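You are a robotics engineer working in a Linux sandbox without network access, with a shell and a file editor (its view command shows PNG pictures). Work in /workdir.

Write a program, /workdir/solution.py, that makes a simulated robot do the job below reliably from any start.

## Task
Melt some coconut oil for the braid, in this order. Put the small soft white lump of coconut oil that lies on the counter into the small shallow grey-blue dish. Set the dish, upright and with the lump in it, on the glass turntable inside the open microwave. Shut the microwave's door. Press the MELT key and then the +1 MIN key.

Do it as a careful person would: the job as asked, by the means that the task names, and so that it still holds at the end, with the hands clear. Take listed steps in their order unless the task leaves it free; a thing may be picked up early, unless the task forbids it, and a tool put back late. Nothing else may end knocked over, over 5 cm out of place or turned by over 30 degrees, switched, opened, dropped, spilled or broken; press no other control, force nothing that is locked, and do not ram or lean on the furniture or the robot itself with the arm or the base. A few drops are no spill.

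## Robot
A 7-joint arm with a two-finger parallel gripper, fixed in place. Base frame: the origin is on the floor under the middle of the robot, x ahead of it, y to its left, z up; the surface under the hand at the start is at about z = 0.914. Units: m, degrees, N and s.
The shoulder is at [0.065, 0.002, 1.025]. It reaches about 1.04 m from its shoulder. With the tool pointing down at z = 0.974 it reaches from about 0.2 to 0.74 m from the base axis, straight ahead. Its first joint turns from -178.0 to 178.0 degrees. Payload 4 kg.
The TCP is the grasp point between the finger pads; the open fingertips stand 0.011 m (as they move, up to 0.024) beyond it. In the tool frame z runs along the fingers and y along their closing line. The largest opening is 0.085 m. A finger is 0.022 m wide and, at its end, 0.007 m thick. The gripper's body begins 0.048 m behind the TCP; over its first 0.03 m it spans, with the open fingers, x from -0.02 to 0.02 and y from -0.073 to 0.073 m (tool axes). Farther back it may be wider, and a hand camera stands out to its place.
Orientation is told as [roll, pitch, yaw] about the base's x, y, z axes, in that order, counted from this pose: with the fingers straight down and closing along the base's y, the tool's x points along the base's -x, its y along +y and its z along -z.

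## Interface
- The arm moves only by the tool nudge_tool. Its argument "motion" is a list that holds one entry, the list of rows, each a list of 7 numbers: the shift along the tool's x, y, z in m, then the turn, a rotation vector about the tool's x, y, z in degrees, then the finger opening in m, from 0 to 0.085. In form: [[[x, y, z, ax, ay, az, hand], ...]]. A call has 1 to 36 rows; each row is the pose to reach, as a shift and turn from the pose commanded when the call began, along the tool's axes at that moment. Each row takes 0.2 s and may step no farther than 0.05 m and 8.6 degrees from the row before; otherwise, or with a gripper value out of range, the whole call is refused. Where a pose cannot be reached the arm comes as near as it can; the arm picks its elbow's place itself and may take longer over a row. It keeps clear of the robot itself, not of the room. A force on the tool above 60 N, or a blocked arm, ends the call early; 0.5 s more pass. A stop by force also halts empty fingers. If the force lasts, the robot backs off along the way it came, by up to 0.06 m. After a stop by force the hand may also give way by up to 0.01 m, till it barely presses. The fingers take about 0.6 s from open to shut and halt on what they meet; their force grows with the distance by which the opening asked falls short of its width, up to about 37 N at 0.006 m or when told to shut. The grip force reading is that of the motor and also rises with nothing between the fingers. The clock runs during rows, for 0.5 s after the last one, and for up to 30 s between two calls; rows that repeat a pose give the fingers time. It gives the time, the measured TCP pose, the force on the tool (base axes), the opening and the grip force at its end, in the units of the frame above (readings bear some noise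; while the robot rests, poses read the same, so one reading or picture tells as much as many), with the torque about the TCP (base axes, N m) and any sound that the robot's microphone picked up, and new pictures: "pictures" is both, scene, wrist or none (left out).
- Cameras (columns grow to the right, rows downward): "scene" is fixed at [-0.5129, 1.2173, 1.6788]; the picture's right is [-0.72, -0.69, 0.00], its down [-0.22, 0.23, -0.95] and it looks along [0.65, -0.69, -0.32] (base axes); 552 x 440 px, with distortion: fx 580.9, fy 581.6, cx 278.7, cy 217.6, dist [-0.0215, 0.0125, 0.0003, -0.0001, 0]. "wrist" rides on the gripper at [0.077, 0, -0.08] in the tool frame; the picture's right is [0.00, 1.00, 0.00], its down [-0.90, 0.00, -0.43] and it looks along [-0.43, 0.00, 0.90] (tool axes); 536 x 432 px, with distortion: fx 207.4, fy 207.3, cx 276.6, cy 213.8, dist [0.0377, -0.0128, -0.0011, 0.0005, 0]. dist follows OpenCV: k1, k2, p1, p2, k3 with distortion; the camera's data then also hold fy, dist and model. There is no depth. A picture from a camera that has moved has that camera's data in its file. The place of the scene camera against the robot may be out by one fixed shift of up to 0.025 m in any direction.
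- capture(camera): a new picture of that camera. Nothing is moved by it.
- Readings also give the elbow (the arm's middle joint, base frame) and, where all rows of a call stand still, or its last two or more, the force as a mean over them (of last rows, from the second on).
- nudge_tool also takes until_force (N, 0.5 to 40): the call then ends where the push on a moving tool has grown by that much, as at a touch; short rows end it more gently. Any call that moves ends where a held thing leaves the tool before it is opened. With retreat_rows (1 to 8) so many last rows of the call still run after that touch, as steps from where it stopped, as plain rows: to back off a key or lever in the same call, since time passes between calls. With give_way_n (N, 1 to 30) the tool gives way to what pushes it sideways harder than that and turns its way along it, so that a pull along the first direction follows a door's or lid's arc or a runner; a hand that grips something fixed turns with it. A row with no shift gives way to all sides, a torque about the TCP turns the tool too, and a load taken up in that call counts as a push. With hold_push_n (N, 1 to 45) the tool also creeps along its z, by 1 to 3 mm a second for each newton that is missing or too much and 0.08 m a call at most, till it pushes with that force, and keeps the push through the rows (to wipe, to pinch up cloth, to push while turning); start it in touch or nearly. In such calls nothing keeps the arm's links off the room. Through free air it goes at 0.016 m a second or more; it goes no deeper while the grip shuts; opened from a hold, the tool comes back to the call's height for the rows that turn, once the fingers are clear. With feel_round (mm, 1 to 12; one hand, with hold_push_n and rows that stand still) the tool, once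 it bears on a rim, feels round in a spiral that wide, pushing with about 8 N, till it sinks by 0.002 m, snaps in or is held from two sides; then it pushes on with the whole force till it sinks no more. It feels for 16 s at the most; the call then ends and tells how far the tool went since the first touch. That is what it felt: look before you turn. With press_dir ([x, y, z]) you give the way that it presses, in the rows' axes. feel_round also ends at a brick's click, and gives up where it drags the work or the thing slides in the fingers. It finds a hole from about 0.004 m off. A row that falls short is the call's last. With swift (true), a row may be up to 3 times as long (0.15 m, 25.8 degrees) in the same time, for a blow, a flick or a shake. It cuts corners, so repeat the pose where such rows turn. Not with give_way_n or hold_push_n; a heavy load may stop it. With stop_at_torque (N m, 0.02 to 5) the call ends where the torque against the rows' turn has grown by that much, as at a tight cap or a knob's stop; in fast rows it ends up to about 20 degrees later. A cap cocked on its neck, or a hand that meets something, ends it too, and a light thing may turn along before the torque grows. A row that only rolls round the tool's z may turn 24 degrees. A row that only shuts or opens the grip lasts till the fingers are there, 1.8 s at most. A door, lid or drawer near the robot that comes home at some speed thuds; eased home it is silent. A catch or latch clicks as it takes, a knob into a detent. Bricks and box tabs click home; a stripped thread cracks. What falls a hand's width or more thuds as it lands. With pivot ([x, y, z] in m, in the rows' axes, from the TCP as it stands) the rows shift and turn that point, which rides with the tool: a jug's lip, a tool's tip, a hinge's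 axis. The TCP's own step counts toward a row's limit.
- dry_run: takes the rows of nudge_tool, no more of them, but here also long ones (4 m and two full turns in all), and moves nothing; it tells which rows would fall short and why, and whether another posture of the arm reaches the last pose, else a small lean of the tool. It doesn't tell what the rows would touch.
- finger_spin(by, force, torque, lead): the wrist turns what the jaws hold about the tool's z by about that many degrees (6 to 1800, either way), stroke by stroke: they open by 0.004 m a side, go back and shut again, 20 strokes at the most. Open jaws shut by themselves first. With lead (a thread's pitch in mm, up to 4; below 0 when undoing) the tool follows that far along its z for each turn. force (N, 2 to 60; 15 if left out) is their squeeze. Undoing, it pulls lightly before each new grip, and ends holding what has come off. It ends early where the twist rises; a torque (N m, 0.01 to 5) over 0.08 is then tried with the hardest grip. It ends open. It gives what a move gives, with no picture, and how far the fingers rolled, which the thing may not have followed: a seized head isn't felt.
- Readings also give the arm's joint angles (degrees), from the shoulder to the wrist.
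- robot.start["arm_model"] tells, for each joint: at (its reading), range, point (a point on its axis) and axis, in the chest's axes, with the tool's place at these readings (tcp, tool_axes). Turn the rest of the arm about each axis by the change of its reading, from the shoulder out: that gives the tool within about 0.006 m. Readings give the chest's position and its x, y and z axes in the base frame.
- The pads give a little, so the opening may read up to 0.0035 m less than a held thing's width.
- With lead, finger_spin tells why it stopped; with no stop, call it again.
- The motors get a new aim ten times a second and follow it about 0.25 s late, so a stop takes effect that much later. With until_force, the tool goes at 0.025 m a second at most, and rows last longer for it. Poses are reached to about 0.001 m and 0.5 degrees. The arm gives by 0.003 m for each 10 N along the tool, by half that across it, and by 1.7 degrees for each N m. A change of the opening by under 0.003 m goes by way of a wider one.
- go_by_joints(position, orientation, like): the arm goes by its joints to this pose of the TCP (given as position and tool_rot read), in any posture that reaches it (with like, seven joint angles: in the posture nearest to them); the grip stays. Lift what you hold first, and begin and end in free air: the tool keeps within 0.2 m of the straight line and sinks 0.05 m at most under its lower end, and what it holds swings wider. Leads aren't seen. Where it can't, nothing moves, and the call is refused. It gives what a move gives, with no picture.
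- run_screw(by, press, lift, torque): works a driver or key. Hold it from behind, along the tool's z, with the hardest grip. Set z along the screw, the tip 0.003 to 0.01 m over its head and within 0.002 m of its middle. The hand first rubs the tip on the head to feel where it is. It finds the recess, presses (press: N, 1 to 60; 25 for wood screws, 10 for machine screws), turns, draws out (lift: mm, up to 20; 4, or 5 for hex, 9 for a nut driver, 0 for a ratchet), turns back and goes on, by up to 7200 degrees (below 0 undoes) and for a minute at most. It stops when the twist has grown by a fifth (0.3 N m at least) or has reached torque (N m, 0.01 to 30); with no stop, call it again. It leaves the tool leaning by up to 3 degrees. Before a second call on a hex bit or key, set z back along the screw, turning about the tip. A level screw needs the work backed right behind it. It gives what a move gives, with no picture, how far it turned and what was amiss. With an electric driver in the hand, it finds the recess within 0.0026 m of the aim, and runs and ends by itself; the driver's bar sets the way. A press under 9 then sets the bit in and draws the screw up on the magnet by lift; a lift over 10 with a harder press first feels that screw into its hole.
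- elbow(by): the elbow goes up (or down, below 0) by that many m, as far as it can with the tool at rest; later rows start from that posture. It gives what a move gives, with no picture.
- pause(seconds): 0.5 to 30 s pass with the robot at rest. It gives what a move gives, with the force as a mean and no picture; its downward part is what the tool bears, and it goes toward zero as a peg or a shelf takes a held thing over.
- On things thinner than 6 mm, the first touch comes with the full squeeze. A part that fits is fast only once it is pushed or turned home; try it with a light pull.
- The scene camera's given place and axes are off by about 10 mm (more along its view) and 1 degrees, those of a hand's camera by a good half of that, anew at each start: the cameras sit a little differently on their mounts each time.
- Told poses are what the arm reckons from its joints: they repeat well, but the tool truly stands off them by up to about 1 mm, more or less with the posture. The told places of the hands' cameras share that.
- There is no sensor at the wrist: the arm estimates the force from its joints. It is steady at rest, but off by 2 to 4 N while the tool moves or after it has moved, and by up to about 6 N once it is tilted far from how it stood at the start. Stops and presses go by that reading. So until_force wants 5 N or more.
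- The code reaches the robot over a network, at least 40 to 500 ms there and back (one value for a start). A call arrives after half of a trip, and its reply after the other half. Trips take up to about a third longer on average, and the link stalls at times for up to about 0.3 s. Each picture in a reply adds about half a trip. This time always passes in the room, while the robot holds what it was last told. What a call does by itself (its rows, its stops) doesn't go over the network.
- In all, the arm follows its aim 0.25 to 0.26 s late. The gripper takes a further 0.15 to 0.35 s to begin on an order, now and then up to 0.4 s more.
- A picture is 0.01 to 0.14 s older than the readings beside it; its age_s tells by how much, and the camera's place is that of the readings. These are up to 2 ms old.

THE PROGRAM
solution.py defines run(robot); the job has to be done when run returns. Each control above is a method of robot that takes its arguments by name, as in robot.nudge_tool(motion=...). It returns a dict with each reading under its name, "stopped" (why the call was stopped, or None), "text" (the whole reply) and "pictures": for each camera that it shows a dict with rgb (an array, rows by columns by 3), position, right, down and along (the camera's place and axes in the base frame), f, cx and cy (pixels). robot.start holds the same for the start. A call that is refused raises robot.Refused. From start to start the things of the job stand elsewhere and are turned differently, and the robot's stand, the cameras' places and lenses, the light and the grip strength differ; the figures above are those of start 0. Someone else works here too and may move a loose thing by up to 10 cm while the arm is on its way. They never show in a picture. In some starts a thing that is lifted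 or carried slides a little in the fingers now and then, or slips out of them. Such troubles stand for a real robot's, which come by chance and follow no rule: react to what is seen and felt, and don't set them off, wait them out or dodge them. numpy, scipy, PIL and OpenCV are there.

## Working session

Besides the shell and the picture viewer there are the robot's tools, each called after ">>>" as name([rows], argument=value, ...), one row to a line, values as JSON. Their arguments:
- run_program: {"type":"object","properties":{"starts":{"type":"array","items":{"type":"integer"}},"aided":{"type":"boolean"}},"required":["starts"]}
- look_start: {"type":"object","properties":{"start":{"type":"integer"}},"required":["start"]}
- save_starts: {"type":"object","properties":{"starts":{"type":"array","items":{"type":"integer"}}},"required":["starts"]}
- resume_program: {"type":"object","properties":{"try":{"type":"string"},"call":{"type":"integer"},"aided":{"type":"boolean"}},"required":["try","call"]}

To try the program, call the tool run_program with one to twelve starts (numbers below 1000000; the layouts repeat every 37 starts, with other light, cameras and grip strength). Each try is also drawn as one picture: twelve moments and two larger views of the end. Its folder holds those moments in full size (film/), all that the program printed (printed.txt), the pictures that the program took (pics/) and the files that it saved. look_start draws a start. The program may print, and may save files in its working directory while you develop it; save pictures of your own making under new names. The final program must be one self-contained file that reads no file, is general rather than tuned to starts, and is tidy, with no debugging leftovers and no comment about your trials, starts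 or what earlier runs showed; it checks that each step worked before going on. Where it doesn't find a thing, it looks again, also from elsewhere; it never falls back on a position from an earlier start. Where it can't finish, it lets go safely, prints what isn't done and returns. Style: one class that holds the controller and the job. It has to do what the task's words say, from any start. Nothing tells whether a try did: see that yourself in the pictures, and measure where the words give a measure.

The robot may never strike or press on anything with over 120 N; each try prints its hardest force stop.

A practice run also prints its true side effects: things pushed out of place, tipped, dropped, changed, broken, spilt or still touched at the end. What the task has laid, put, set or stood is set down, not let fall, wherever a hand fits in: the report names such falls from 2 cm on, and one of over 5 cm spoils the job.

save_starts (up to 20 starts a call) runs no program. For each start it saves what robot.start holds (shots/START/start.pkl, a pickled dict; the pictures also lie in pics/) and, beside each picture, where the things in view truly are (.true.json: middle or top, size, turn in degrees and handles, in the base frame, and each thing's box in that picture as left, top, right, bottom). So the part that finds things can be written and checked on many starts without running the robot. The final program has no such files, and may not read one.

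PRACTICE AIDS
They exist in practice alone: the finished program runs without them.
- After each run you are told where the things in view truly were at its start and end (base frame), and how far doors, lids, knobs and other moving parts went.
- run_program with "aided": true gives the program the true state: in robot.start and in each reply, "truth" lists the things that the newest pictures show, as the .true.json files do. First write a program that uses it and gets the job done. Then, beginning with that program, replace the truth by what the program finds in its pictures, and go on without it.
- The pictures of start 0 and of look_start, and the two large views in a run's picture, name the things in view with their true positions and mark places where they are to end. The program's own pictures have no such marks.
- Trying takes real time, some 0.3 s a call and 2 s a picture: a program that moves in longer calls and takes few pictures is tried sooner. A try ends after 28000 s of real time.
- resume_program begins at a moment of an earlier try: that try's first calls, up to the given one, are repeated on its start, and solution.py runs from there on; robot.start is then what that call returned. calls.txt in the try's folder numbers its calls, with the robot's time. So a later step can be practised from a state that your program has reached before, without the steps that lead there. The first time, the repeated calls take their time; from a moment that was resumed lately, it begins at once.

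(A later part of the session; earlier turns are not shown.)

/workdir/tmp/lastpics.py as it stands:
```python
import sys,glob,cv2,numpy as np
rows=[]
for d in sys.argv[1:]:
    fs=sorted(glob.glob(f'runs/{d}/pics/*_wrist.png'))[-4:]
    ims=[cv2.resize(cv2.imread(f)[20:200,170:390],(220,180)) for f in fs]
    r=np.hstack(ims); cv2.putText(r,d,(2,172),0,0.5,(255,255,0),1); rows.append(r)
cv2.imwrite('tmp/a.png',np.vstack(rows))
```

>>> resume_program(try="035_start552", call=76)

```text
start 552: the program ran to its end; ended at 187 s after 17 calls; force stops 0; side effects: none; picture: runs/039_start552/film.png
truly, at the start (base frame, m): coconut oil lump middle [0.5, 0.05, 0.922]; melting dish middle [0.5, -0.062, 0.929], turned 180.0 degrees; microwave door middle [0.795, -0.336, 1.055], turned to 80.0 degrees (shut 0.0, open 100.0); melt key middle [0.403, -0.498, 1.064], slid to -0.0 (shut 0.0, open 0.002); one minute key middle [0.403, -0.498, 1.05], slid to -0.0 (shut 0.0, open 0.002); mug middle [0.73, 0.023, 0.961], turned -30.0 degrees
truly, at the end (base frame, m): coconut oil lump middle [0.655, -0.616, 0.979]; melting dish middle [0.649, -0.635, 0.975], turned 167.0 degrees; microwave door middle [0.65, -0.511, 1.055], turned to -0.0 degrees (shut 0.0, open 100.0); melt key middle [0.403, -0.498, 1.064], slid to -0.0 (shut 0.0, open 0.002); one minute key middle [0.403, -0.498, 1.05], slid to -0.0 (shut 0.0, open 0.002); thirty second key middle [0.424, -0.498, 1.05], slid to -0.0 (shut 0.0, open 0.002); soften key middle [0.424, -0.498, 1.064], slid to -0.0 (shut 0.0, open 0.002); plate key middle [0.424, -0.498, 1.078], slid to -0.0 (shut 0.0, open 0.002); two key middle [0.424, -0.498, 1.03], slid to -0.0 (shut 0.0, open 0.002);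 veg key middle [0.403, -0.498, 1.078], slid to -0.0 (shut 0.0, open 0.002); three key middle [0.402, -0.498, 1.03], slid to -0.0 (shut 0.0, open 0.002); ten second key middle [0.445, -0.498, 1.05], slid to -0.0 (shut 0.0, open 0.002); reheat key middle [0.445, -0.498, 1.064], slid to -0.0 (shut 0.0, open 0.002); drink key middle [0.445, -0.498, 1.078], slid to -0.0 (shut 0.0, open 0.002); one key middle [0.445, -0.498, 1.03], slid to -0.0 (shut 0.0, open 0.002); potato key middle [0.424, -0.498, 1.092], slid to -0.0 (shut 0.0, open 0.002)
truly, parts that move: microwave door turns from 0 (shut) to 100 (open) degrees: 80 at the start, -0 to 80 on the way, -0 at the end; melt key slides from 0 (shut) to 2 (open) mm: -0 at the start, -0 to -0 on the way, -0 at the end; one minute key slides from 0 (shut) to 2 (open) mm: -0 at the start, -0 to -0 on the way, -0 at the end; pizza key slides from 0 (shut) to 2 (open) mm: -0 at the start, -0 to -0 on the way, -0 at the end; potato key slides from 0 (shut) to 2 (open) mm: -0 at the start, -0 to -0 on the way, -0 at the end; veg key slides from 0 (shut) to 2 (open) mm: -0 at the start, -0 to -0 on the way, -0 at the end; popcorn key slides from 0 (shut) to 2 (open) mm: -0 at the start, -0 to -0 on the way, -0 at the end; plate key slides from 0 (shut) to 2 (open) mm: -0 at the start, -0 to -0 on the way, -0 at the end
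```

```bash
cd /workdir && cp dev/core.py solution.py; python3 tmp/lastpics.py $(ls runs | tail -1)
```

```text
(no output)
```

View /workdir/tmp/a.png

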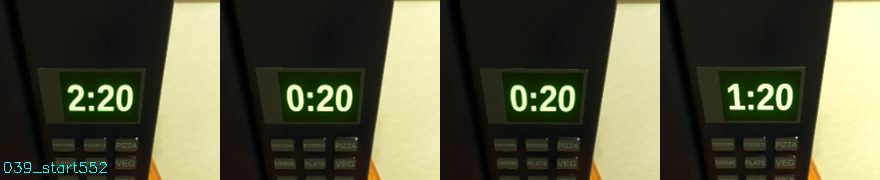

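```bash
cd /workdir && cmp dev/core.py solution.py && wc dev/core.py && ls && ls tmp | head -100 && cat dev/core.py | head -520
```

```text
 1044  5978 53592 dev/core.py
__pycache__
dev
pics
runs
shots
solution.py
start0
tmp
E.pkl
a.png
b.png
b1.py
c1.py
cal.py
cal10.py
cal11.py
cal2.py
cal3.py
cal4.py
cal5.py
cal6.py
cal7.py
cal8.py
cal9.py
d1.py
disp.py
e1.py
e10.py
e2.py
e3.py
e4.py
e5.py
e6.py
e7.py
e8.py
e9.py
ed.py
edit1.py
edit2.py
edit3.py
ends.py
ev.py
fing.py
fing2.py
fing3.py
geo.py
k1.py
keysheet.py
lastpics.py
m1.py
m2.py
m3.py
m4.py
mkfault.py
mont.py
off.py
p1.py
p2.py
p3.py
p4.py
p5.py
p6.py
p7.py
pads1.py
pics.py
probe_key.py
probe_log.py
probe_many.py
probe_redo.py
probe_static.py
probe_tap.py
s0.png
s1.png
s2.png
s3.png
t1.py
t2.py
t3.py
t4.py
tab.py
tab2.py
tapsheet.py
tr.sh
true_mounts.pkl
v.py
v1.py
w0.png
w1.png
w2.png
w3.png
"""Melt coconut oil: lump into the dish, dish into the microwave, door shut, MELT, +1 MIN.

Everything is found with the wrist camera. Once the microwave is found, all poses are in its
frame: the origin is on the floor under the door's hinge, x points into the cavity, y to the
left and z up. Lengths are in metres, angles in degrees and forces in newtons.
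"""
from itertools import combinations, product
from types import SimpleNamespace

import cv2
import numpy as np
from scipy.ndimage import map_coordinates
from scipy.optimize import least_squares
from scipy.spatial.transform import Rotation

UP = np.array([0.0, 0.0, 1.0])
COUNTER = 0.914

# The arm and the hand.
TOOL_DOWN = np.diag([-1.0, 1.0, -1.0])
SHOULDER = np.array([0.06, 0.0, 1.025])
UPPER_ARM, FOREARM, HAND = 0.4208, 0.3143, 0.3095
OPEN = 0.085
TIP_EDGE = np.array([0.011, 0.0, 0.024])
PAD_EDGES = np.array([  # three edges of an open pad: both ends, and the way out across the edge
    [(0.0086, 0.044, 0.0115), (0.0086, 0.049, 0.0115), (0.8, 0, 0.6)],
    [(0.006, 0.0429, 0.0115), (-0.007, 0.0429, 0.0115), (0, -1, 0)],
    [(-0.0108, 0.0429, 0.007), (-0.0108, 0.0429, -0.012), (0, -1, 0)]])
WRIST_DOWN, WRIST_UP = 1, -1
HAND_BALLS = np.array(  # x, y, z and radius in the tool frame
    [(0, side * y, z, r) for side in (-1, 1) for y, z, r in
     ((0.01, 0.012, 0.016), (0.02, -0.02, 0.022), (0.04, -0.06, 0.024), (0.042, -0.095, 0.024))]
    + [(0.062, y, -0.16, 0.018) for y in (-0.033, 0, 0.033)]
    + [(0, 0, z, 0.039) for z in (-0.13, -0.16, -0.19, -0.22, -0.25)]
    + [(0.08, 0, -0.111, 0.021), (-0.04, 0, -0.095, 0.02), (0, 0, -HAND, 0.06)])

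# The microwave, in its own frame.
MOUTH = np.array([[0.0195, -0.012, 1.156], [0.0195, -0.345, 1.156],
                  [0.0195, -0.345, 0.949], [0.0195, -0.012, 0.949]])
CASING = np.array([  # low and high corners of its walls, panel, roof and floor
    [[0.019, -0.011, COUNTER], [0.34, 0.012, 1.185]],
    [[0.019, -0.442, COUNTER], [0.34, -0.345, 1.185]],
    [[-0.014, -0.442, COUNTER], [0.02, -0.365, 1.185]],
    [[0.019, -0.442, 1.154], [0.34, 0.012, 1.185]],
    [[0.019, -0.442, COUNTER], [0.34, 0.012, 0.946]]])
TURNTABLE = np.array([0.165, -0.178, 0.96])
DOOR_WIDTH, DOOR_OUTSIDE, DOOR_INSIDE, DOOR_BOTTOM, DOOR_TOP = 0.362, 0.01, -0.016, 0.937, 1.18
DISPLAY, DIGITS = np.array([-0.0125, -0.4067, 1.1205]), np.array([0, 0.0366, 0.0133])
MELT_KEY = np.array([-0.0137, -0.4245, 1.064])
MINUTE_KEY = np.array([-0.0137, -0.4245, 1.05])
TAP = np.array([-8.5, -6.5, -4.5, -2.5, -0.5, 1.5, 3.5, 3.5, -4.5, -12, -20]) / 1000  # depths

# The dish, the lump and the way they are held.
DISH_RADIUS, DISH_HEIGHT, DISH_FLOOR = 0.0423, 0.03, 0.007
PINCH_PITCH, WALL_SLOPE, PINCH_DEPTH, PINCH_OPENING = 22, 77, 0.015, 0.02
LUMP_SIZE = np.array([0.0348, 0.0265, 0.016])
LUMP_HEIGHT, LUMP_GRIP, LUMP_LIFT = LUMP_SIZE[2], 0.009, 0.043


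def turn(yaw):
    return Rotation.from_euler("z", yaw, degrees=True).as_matrix()


def level(heading):
    return turn(heading)[:, 0]


def bearing(vector):
    return np.degrees(np.arctan2(vector[1], vector[0]))


def wrap(angle, period=360):
    return (angle + period / 2) % period - period / 2


def lattice(xs, ys, zs):
    """The points of a flat grid, one of whose three ranges holds a single value."""
    return np.stack(np.meshgrid(xs, ys, zs, indexing="ij"), axis=-1).squeeze()


def aim(heading, pitch, roll=0):
    """Tool axes for fingers that point along heading, pitch below level, the camera on top."""
    angles = [heading, 90 + pitch, 180 + roll]
    return Rotation.from_euler("ZYZ", angles, degrees=True).as_matrix()


def finger_reach(gap):
    """How far the fingertips stand beyond the TCP at this opening."""
    return np.sqrt(0.057 ** 2 - (gap / 2 - 0.006) ** 2) - 0.033


class OilMelter:
    """The robot's controller and the job."""

    def __init__(self, robot):
        self.robot = robot
        self.reading = robot.start
        self.opening = OPEN
        self.origin, self.axes = np.zeros(3), np.eye(3)
        self.mount = np.zeros(6)
        picture, tool = robot.capture(camera="wrist")["pictures"]["wrist"], self.tool
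        self.lens = tool.T @ (picture["position"] - self.position)
        self.lens_axes = tool.T @ self.picture_axes(picture)
        self.door = None
        self.lump = self.dish = None
        self.crowded = []
        self.overhang = self.rest_height = None

    # ------------------------------------------------------------------ the arm

    @property
    def position(self):
        return self.axes.T @ (np.array(self.reading["position"]) - self.origin)

    @property
    def tool(self):
        turned = Rotation.from_euler("xyz", self.reading["tool_rot"], degrees=True)
        return self.axes.T @ turned.as_matrix() @ TOOL_DOWN

    @property
    def clicked(self):
        return "click" in str(self.reading.get("heard"))

    @property
    def shoulder(self):
        return self.axes.T @ (SHOULDER - self.origin)

    def posture(self, position, tool, wrist):
        """Joint angles for a pose with the elbow up, and the wrist's distance from the shoulder."""
        arm = self.axes @ (position - HAND * tool[:, 2] - self.shoulder)
        span = np.linalg.norm(arm)
        bend = np.arccos(np.clip(
            (span ** 2 - UPPER_ARM ** 2 - FOREARM ** 2) / (2 * UPPER_ARM * FOREARM), -1, 1))
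        swing = np.arctan2(arm[1], arm[0])
        lean = np.arccos(arm[2] / span) - np.arctan2(
            FOREARM * np.sin(bend), UPPER_ARM + FOREARM * np.cos(bend))
        forearm = Rotation.from_euler("ZY", [swing, lean + bend]).as_matrix()
        hand = forearm.T @ self.axes @ tool @ turn(180)
        twist = np.arctan2(wrist * hand[1, 2], wrist * hand[0, 2])
        spin = np.arctan2(wrist * hand[2, 1], -wrist * hand[2, 0])
        flex = wrist * np.arccos(np.clip(hand[2, 2], -1, 1))
        return np.degrees([swing, lean, 0, bend, -twist, flex, -spin]), span

    def ease(self, position, tool, wrist):
        """Room left to the nearest limit of the arm, in degrees or steps of 2 mm of reach."""
        joints, span = self.posture(position, tool, wrist)
        return min(145 - joints[3], 117 - abs(joints[5]), 170 - abs(joints[4]),
                   170 - abs(joints[6]), (0.73 - span) / 0.002)

    def clearance(self, position, tool):
        """Distance of the hand from the microwave and its door."""
        balls = position + HAND_BALLS[:, :3] @ tool.T
        door = np.array([[-DOOR_OUTSIDE, -DOOR_WIDTH, COUNTER], [-DOOR_INSIDE, 0, DOOR_TOP]])
        boxes = [(balls, box) for box in CASING] + [(balls @ turn(-self.door), door)]
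        return min((np.linalg.norm(points - np.clip(points, *box), axis=1)
                    - HAND_BALLS[:, 3]).min() for points, box in boxes)

    def send(self, poses, **options):
        """Run poses as rows and tell why the arm stopped early, if it did."""
        for first in range(0, len(poses), 36):
            here, tool = self.position, self.tool
            rows = [[*(tool.T @ (position - here)),
                     *Rotation.from_matrix(tool.T @ axes).as_rotvec(degrees=True), self.opening]
                    for position, axes in poses[first:first + 36]]
            self.reading = self.robot.nudge_tool(
                motion=[np.array(rows).tolist()], pictures="none", **options)
            if self.reading["stopped"]:
                return self.reading["stopped"]
        return None

    def glide(self, way, step=0.04, **options):
        """Go through the poses of way with a soft start and end; tell why it stopped early."""
        way = [(self.position, self.tool), *way]
        legs = [(end - start, Rotation.from_matrix(before.T @ after).as_rotvec())
                for (start, before), (end, after) in zip(way, way[1:])]
        turn_step = np.radians(min(7.0, 250 * step))
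        marks = np.cumsum([0] + [max(np.linalg.norm(shift) / step,
                                     np.linalg.norm(twist) / turn_step, 1e-6)
                                 for shift, twist in legs])
        count = np.arange(int(np.ceil(marks[-1])) + 2)
        speeds = np.minimum(1, np.minimum(count + 1, count[::-1] + 1) / 3)
        poses = []
        for mark in np.cumsum(speeds) * marks[-1] / speeds.sum():
            leg = min(np.searchsorted(marks, mark), len(legs)) - 1
            part = (mark - marks[leg]) / (marks[leg + 1] - marks[leg])
            (start, before), (shift, twist) = way[leg], legs[leg]
            poses.append((start + part * shift,
                          before @ Rotation.from_rotvec(part * twist).as_matrix()))
        return self.send(poses + [way[-1]] * 2, **options)

    def move(self, *way, step=0.04):
        """Go through free air; it is an error if the arm does not get there."""
        stopped = self.glide(way, step)
        if stopped or np.linalg.norm(self.position - way[-1][0]) > 0.015:
            raise RuntimeError(f"the arm did not reach its place ({stopped or 'out of reach'})")

    def settle(self, position, tool):
        """Take out what is left of the error of the last move."""
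        for _ in range(3):
            if np.linalg.norm(self.position - position) < 0.0008:
                break
            self.send([(position, tool)] * 3)

    def fingers(self, opening):
        self.opening = float(np.clip(opening, 0, OPEN))
        return self.send([(self.position, self.tool)] * 4)

    def by_joints(self, position, tool, wrist):
        angles = Rotation.from_matrix(self.axes @ tool @ TOOL_DOWN).as_euler("xyz", degrees=True)
        try:
            self.reading = self.robot.go_by_joints(
                position=(self.origin + self.axes @ position).tolist(),
                orientation=angles.tolist(), like=self.posture(position, tool, wrist)[0].tolist())
        except self.robot.Refused:
            return False
        return not self.reading["stopped"]

    def unfold(self):
        """From any start, come to the plain posture: elbow up, camera on top."""
        ready = np.array([0.42, 0.0, 1.32]), aim(0, 35)
        self.move((np.array([0.42, 0.0, 1.25]), self.tool))
        if self.by_joints(*ready, WRIST_DOWN):
            return
        for heading in (90, -90, 0):
            if (self.by_joints(self.position, aim(heading, 80), WRIST_DOWN)
                    and self.by_joints(*ready, WRIST_DOWN)):
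                return
        raise RuntimeError("the arm found no way into its working posture")

    def neutral(self, wrist):
        """A pose high over the counter in which the wrist is nearly straight."""
        heading = bearing(np.array([-0.45, -0.35, 0]) - self.shoulder)
        tool = aim(heading, 3 + 20 * wrist)
        return self.shoulder + 0.22 * level(heading) + 0.395 * UP + HAND * tool[:, 2], tool

    def lifted(self):
        """The present pose, raised over the things on the counter and drawn in to stay in reach."""
        position = self.position + max(0, 1.12 - self.position[2]) * UP
        while self.posture(position, self.tool, WRIST_DOWN)[1] > 0.7:
            position = position + 0.01 * level(bearing(self.shoulder - self.position))
        return position, self.tool

    def bend_wrist(self, wrist):
        """Bend the wrist down for work from above, or up for work from the front."""
        now = WRIST_DOWN if self.reading["joint angles"][5] > 0 else WRIST_UP
        if now == wrist:
            return
        self.move(self.lifted(), self.neutral(now))
        if not (self.by_joints(*self.neutral(wrist), wrist)
                or self.by_joints(*self.neutral(now), now)
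                and self.by_joints(*self.neutral(wrist), wrist)):
            raise RuntimeError("the wrist could not be bent the other way")

    def overhead(self, point, heading):
        """Tool axes for work from above at point, leaning outward as far as the reach needs."""
        sideways = level(bearing(point - self.shoulder) - 90)
        for lean in range(0, 45, 5):
            tilt = Rotation.from_rotvec(lean * sideways, degrees=True).as_matrix()
            tool = tilt @ aim(heading, 90)
            if self.posture(point, tool, WRIST_DOWN)[1] < 0.7:
                break
        return tool

    def roomiest(self, poses):
        """The first of the poses that leaves the hand room, or else the one that leaves most."""
        return max(poses, key=lambda pose: min(0.03, self.clearance(*pose)))

    def let_go(self, rest_height=None):
        """Lower what the fingers hold till it stands, then open them just enough to free it."""
        if self.rest_height is not None and self.reading["finger_gap"] > 0.001:
            rest = np.array([*self.position[:2], rest_height or self.rest_height])
            self.glide([(rest, self.tool)], step=0.004, until_force=5)
        self.rest_height = None
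        self.fingers(max(PINCH_OPENING, self.opening + 0.008))

    # --------------------------------------------------------------- the camera

    @staticmethod
    def picture_axes(picture):
        columns = np.column_stack([picture[name] for name in ("right", "down", "along")])
        return Rotation.from_matrix(columns).as_matrix()

    def look(self):
        return self.view_of(self.robot.capture(camera="wrist")["pictures"]["wrist"],
                            self.reading["finger_gap"])

    def view_of(self, picture, gap):
        """A picture with its camera, and how pale and how white each pixel is."""
        rgb = cv2.GaussianBlur(np.asarray(picture["rgb"], np.float32), (0, 0), 0.7)
        view = SimpleNamespace(
            rgb=rgb, white=rgb.min(axis=2), pale=rgb.min(axis=2) / (rgb.max(axis=2) + 25),
            position=np.array(picture["position"]), axes=self.picture_axes(picture),
            matrix=np.array([[picture["f"], 0, picture["cx"]],
                             [0, picture.get("fy", picture["f"]), picture["cy"]], [0, 0, 1]]),
            dist=np.array(picture.get("dist", np.zeros(5)), float))
        view.free = self.not_hand(view, gap)
        return view

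    def not_hand(self, view, gap):
        """A mask of the pixels that the gripper does not cover."""
        half, tip = gap / 2, finger_reach(gap)
        finger = [(0.012, half, half + 0.009, tip + 0.001),
                  (0.012, half, half + 0.018, tip - 0.012), (0.012, half, half + 0.018, tip - 0.04)]
        links = [(0.019, half - 0.003, half + 0.03, tip - 0.038), (0.02, 0, 0.075, -0.075)]
        palm = [(0.022, 0, 0.035, -0.046), (0.03, 0, 0.04, -0.08)]
        lens = self.lens + self.lens_axes @ self.mount[:3]
        axes = self.lens_axes @ Rotation.from_rotvec(self.mount[3:]).as_matrix()
        hand = np.zeros(view.white.shape, np.uint8)
        for part, side in product((finger, links, palm), (-1, 1)):
            corners = np.array([(sign * x, side * y, z) for x, *ys, z in part
                                for y in ys for sign in (-1, 1)])
            seen = (corners - lens) @ axes @ view.matrix.T
            pixels = (seen[:, :2] / seen[:, 2:]).astype(np.int32)
            cv2.fillConvexPoly(hand, cv2.convexHull(pixels), 1)
        return 1 - cv2.dilate(hand, np.ones((5, 5), np.uint8))

    def camera(self, view):
        """The camera's place and axes, corrected for how it sits on its mount."""
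        place = view.position + view.axes @ self.mount[:3] - self.origin
        axes = view.axes @ Rotation.from_rotvec(self.mount[3:]).as_matrix()
        return self.axes.T @ place, self.axes.T @ axes

    def project(self, view, points):
        place, axes = self.camera(view)
        return self.through_lens(view, (np.asarray(points) - place) @ axes)

    @staticmethod
    def through_lens(view, seen):
        """Pixels of points in the camera's axes; those far out of view come out negative."""
        x, y = np.moveaxis(seen[..., :2] / np.maximum(seen[..., 2:], 1e-4), -1, 0)
        square = x * x + y * y
        k1, k2, p1, p2, k3 = view.dist[:5]
        gain = 1 + square * (k1 + square * (k2 + square * k3))
        bent = np.stack([x * gain + 2 * p1 * x * y + p2 * (square + 2 * x * x),
                         y * gain + 2 * p2 * x * y + p1 * (square + 2 * y * y)], axis=-1)
        pixels = bent * view.matrix.diagonal()[:2] + view.matrix[:2, 2]
        return np.where((square < 3.2)[..., None], pixels, -100.0)

    def rays(self, view, pixels):
        pixels = np.array(pixels, float).reshape(-1, 1, 2)
        flat = cv2.undistortPoints(pixels, view.matrix, view.dist)[:, 0]
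        return np.column_stack([flat, np.ones(len(flat))]) @ self.camera(view)[1].T

    def at_height(self, view, pixels, height):
        place, rays = self.camera(view)[0], self.rays(view, pixels)
        return place + rays * (height - place[2]) / np.minimum(rays[:, 2:], -1e-3)

    @staticmethod
    def read(view, layer, pixels):
        """Values of a layer at pixels, and which of them are neither hidden nor outside."""
        where = np.moveaxis(pixels[..., ::-1], -1, 0)
        return (map_coordinates(layer, where, order=1),
                map_coordinates(view.free, where, order=0) > 0)

    def sample(self, view, layer, points):
        return self.read(view, layer, self.project(view, points))

    def pads_shift(self, views):
        """How far the open pads show from their told place: their outline parts grey from wood."""
        warmth = np.mean([view.rgb[..., 0] - view.rgb[..., 2] for view in views], axis=0)
        first, last, out = np.concatenate([PAD_EDGES, PAD_EDGES * [1, -1, 1]]).transpose(1, 0, 2)
        edge, out = (np.linspace(first, last, 6) - self.lens) @ self.lens_axes, out @ self.lens_axes
        shift = np.zeros(3)
        for step, count, gap in ((0.0015, 14, 0.0012), (0.0004, 6, 0.0007), (0.0001, 6, 0.0007)):
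            shifts = shift + step * np.array(list(product(range(-count, count + 1), repeat=3)))
            pixels = self.through_lens(
                views[0], shifts[:, None, None] + [[edge + gap * out], [edge - gap * out]])
            outer, inner = self.read(views[0], warmth, pixels)[0]
            shift = shifts[(outer - inner).sum(axis=(1, 2)).argmax()]
        return shift

    def view_pose(self, place, target, roll=0):
        """The tool pose that puts the camera at place with target just above the fingers."""
        line = target - place
        pitch = np.degrees(np.arctan2(-line[2], np.hypot(*line[:2])))
        tip_up = Rotation.from_euler("y", 15, degrees=True).as_matrix()
        tool = aim(bearing(line), pitch, roll) @ tip_up
        return place - tool @ self.lens, tool

    # ------------------------------------------------------ finding the microwave

    def set_frame(self, x, y, yaw):
        self.origin, self.axes = np.array([x, y, 0.0]), turn(yaw)

    def mouth_outlines(self, view):
        """Four-cornered bright patches, their corners in clockwise order."""
        for threshold in (90, 130, 170):
            bright = cv2.morphologyEx((view.white > threshold).astype(np.uint8), cv2.MORPH_OPEN,
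                                      np.ones((3, 3), np.uint8))
            for contour in cv2.findContours(bright, cv2.RETR_LIST, cv2.CHAIN_APPROX_NONE)[0]:
                hull = cv2.convexHull(contour)
                if cv2.contourArea(contour) > max(700, 0.7 * cv2.contourArea(hull)):
                    corners = cv2.approxPolyDP(hull, 0.025 * cv2.arcLength(hull, True), True)
                    if len(corners) == 4:
                        yield corners[:, 0].astype(float)

    def spot_microwave(self, view):
        """Set the frame from a bright patch of the cavity's shape beside a green display."""
        def misfit(pose, corners):
            self.set_frame(*pose)
            return (self.project(view, MOUTH) - corners).ravel()

        green = view.rgb[..., 1] - view.rgb[..., 0]
        around = DISPLAY + lattice([0], np.linspace(-0.04, 0.04, 21),
                                   np.linspace(-0.025, 0.025, 13))
        found = []
        for outline, first in product(list(self.mouth_outlines(view)), range(4)):
            corners = np.roll(outline, first, axis=0)
            self.set_frame(0, 0, 0)
            left, right = self.at_height(view, corners[:2], MOUTH[0, 2])
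            if not 0.2 < np.linalg.norm(left - right) < 0.5:
                continue
            fit = least_squares(misfit, [*left[:2], bearing(left - right) - 90], args=(corners,))
            error = np.abs(misfit(fit.x, corners)).max() / np.linalg.norm(corners[0] - corners[2])
            if error < 0.08 and (self.sample(view, green, around)[0] > 12).sum() > 5:
                found.append((error, tuple(fit.x)))
        self.set_frame(*(min(found)[1] if found else (0, 0, 0)))
        return bool(found)

    def mouth_edges(self, view, span):
        """For each side of the cavity's mouth, the pixels where dark turns to bright."""
        offsets = np.arange(-span - 3, span + 3.1, 0.25)
        sides, edges = list(zip(MOUTH, np.roll(MOUTH, -1, axis=0))), []
        if bearing(MOUTH[1] - self.camera(view)[0]) > 38:
            del sides[1]  # The key panel stands before it.
        for start, end in sides:
            points = start + np.linspace(0.08, 0.92, 24)[:, None] * (end - start)
            pixels = self.project(view, points)
            along = self.project(view, points + 0.01 * (end - start)) - pixels
            inward = along[:, ::-1] * [-1, 1] / (np.linalg.norm(along, axis=1)[:, None] + 1e-9)
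            lines, seen = self.read(view, view.rgb[..., 1],
                                    pixels[:, None] + offsets[:, None] * inward[:, None])
            found = []
            for pixel, normal, line, clear in zip(pixels, inward, lines, seen):
                at = 12 + np.argmax((line[8:] - line[:-8])[8:-8])
                rise = np.maximum.accumulate(line[at - 12:at + 13])
                if clear[at - 12:at + 13].all() and rise[-1] - rise[0] > 90:
                    middle = np.interp((rise[0] + rise[-1]) / 2, rise, offsets[at - 12:at + 13])
                    found.append(pixel + middle * normal)
            if len(found) > 5:
                edges.append((view, start, end, np.array(found)))
        return edges

    def fit_microwave(self, views):
        """Fit the microwave's place and the camera's mount to the pads and the cavity's edges."""
        def misfit(values):
            twist, bloom = values[3:6], values[6]
            self.set_frame(*values[:3])
            self.mount = np.r_[pads - Rotation.from_rotvec(twist).apply(pads + shift), twist]
            errors = [(values - guess) / [0.05, 0.05, 5, 0.01, 0.01, 0.01, 0.5]]
            for view, start, end, pixels in edges:
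                place, axes = self.camera(view)
                normal = np.cross(start - place, end - place)
                normal *= view.matrix[0, 0] / np.linalg.norm((normal @ axes)[:2])
                errors.append(self.rays(view, pixels) @ normal - bloom)
            return np.concatenate(errors)

        pads = (PAD_EDGES[:, :2].mean(axis=(0, 1)) * [1, 0, 1] - self.lens) @ self.lens_axes
        shift = self.pads_shift(views)
        values = guess = np.r_[self.origin[:2], bearing(self.axes[:, 0]), np.zeros(4)]
        for span, scale in ((20, 3.0), (8, 1.0), (3, 0.7)):
            edges = [edge for view in views for edge in self.mouth_edges(view, span)]
            values = least_squares(misfit, values, loss="soft_l1", f_scale=scale, x_scale="jac").x
            errors = np.abs(misfit(values))
        return len(edges) >= 3 * len(views) and np.median(errors) < 1.2

    def find_microwave(self):
        """Look round for the open microwave, then measure it and the camera from close by."""
        for heading, reach in ((0, 0.42), (-40, 0.42), (40, 0.42), (65, 0.5), (20, 0.5),
                               (-20, 0.5), (-65, 0.5)):
            self.set_frame(0, 0, 0)
            self.move(*[(reach * level(angle) + 1.32 * UP, aim(angle, 30))
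                        for angle in np.linspace(bearing(self.position), heading, 5)[1:]])
            views = [self.look()]
            if not (self.spot_microwave(views[0]) and self.fit_microwave(views)):
                continue
            for place, roll in (((-0.36, -0.4, 1.32), 0), ((-0.28, -0.19, 1.2), -55),
                                ((-0.25, -0.33, 1.26), -115)):
                self.move(self.view_pose(np.array(place), MOUTH.mean(axis=0), roll))
                views.append(self.look())
                good = self.fit_microwave(views)
            if good:
                self.door = self.door_angle(views)
                return
            self.move(self.neutral(WRIST_DOWN))
        raise RuntimeError("the open microwave was not found")

    def door_angle(self, views):
        """The opening at which the door's upper and lower edge best part dark from bright."""
        lengths = np.linspace(0.06, DOOR_WIDTH - 0.02, 40)[:, None] * [0, -1, 0]
        edges = lengths + np.array([[[-DOOR_INSIDE, 0, DOOR_BOTTOM]],
                                    [[-DOOR_OUTSIDE, 0, DOOR_TOP]]])
        outward = 0.003 * np.array([[[1, 0, -1]], [[-1, 0, 1]]])
        reds = [np.log(view.rgb[..., 0] + 15) for view in views]

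        def contrast(angle):
            total = 0
            for view, red in zip(views, reds):
                outer, seen = self.sample(view, red, (edges + outward) @ turn(angle))
                inner, also = self.sample(view, red, (edges - outward) @ turn(angle))
                total += np.clip(outer - inner, -0.8, 0.8)[seen & also].sum()
            return total

        return max(np.arange(30, 105, 0.5), key=contrast)

    # ---------------------------------------------- finding the dish and the lump

    def rim_fit(self, view, centre, fewest=18):
        """Fit a level circle to the edge of the pale patch round centre."""
        def misfit(values):
            return np.r_[np.linalg.norm(edge[:, :2] - values[:2], axis=1) - values[2],
                         values[2] - DISH_RADIUS]

        spokes = np.array([level(angle) for angle in range(0, 360, 5)])
        radii = np.arange(0.028, 0.058, 0.0005)
        white = np.sqrt(view.white + 10)
        circle = np.array([*centre[:2], DISH_RADIUS])
        for slack in (0.01, 0.005, 0.003):
            middle = np.array([*circle[:2], centre[2]])
            lines, seen = self.sample(view, white, middle + radii[:, None] * spokes[:, None])
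```

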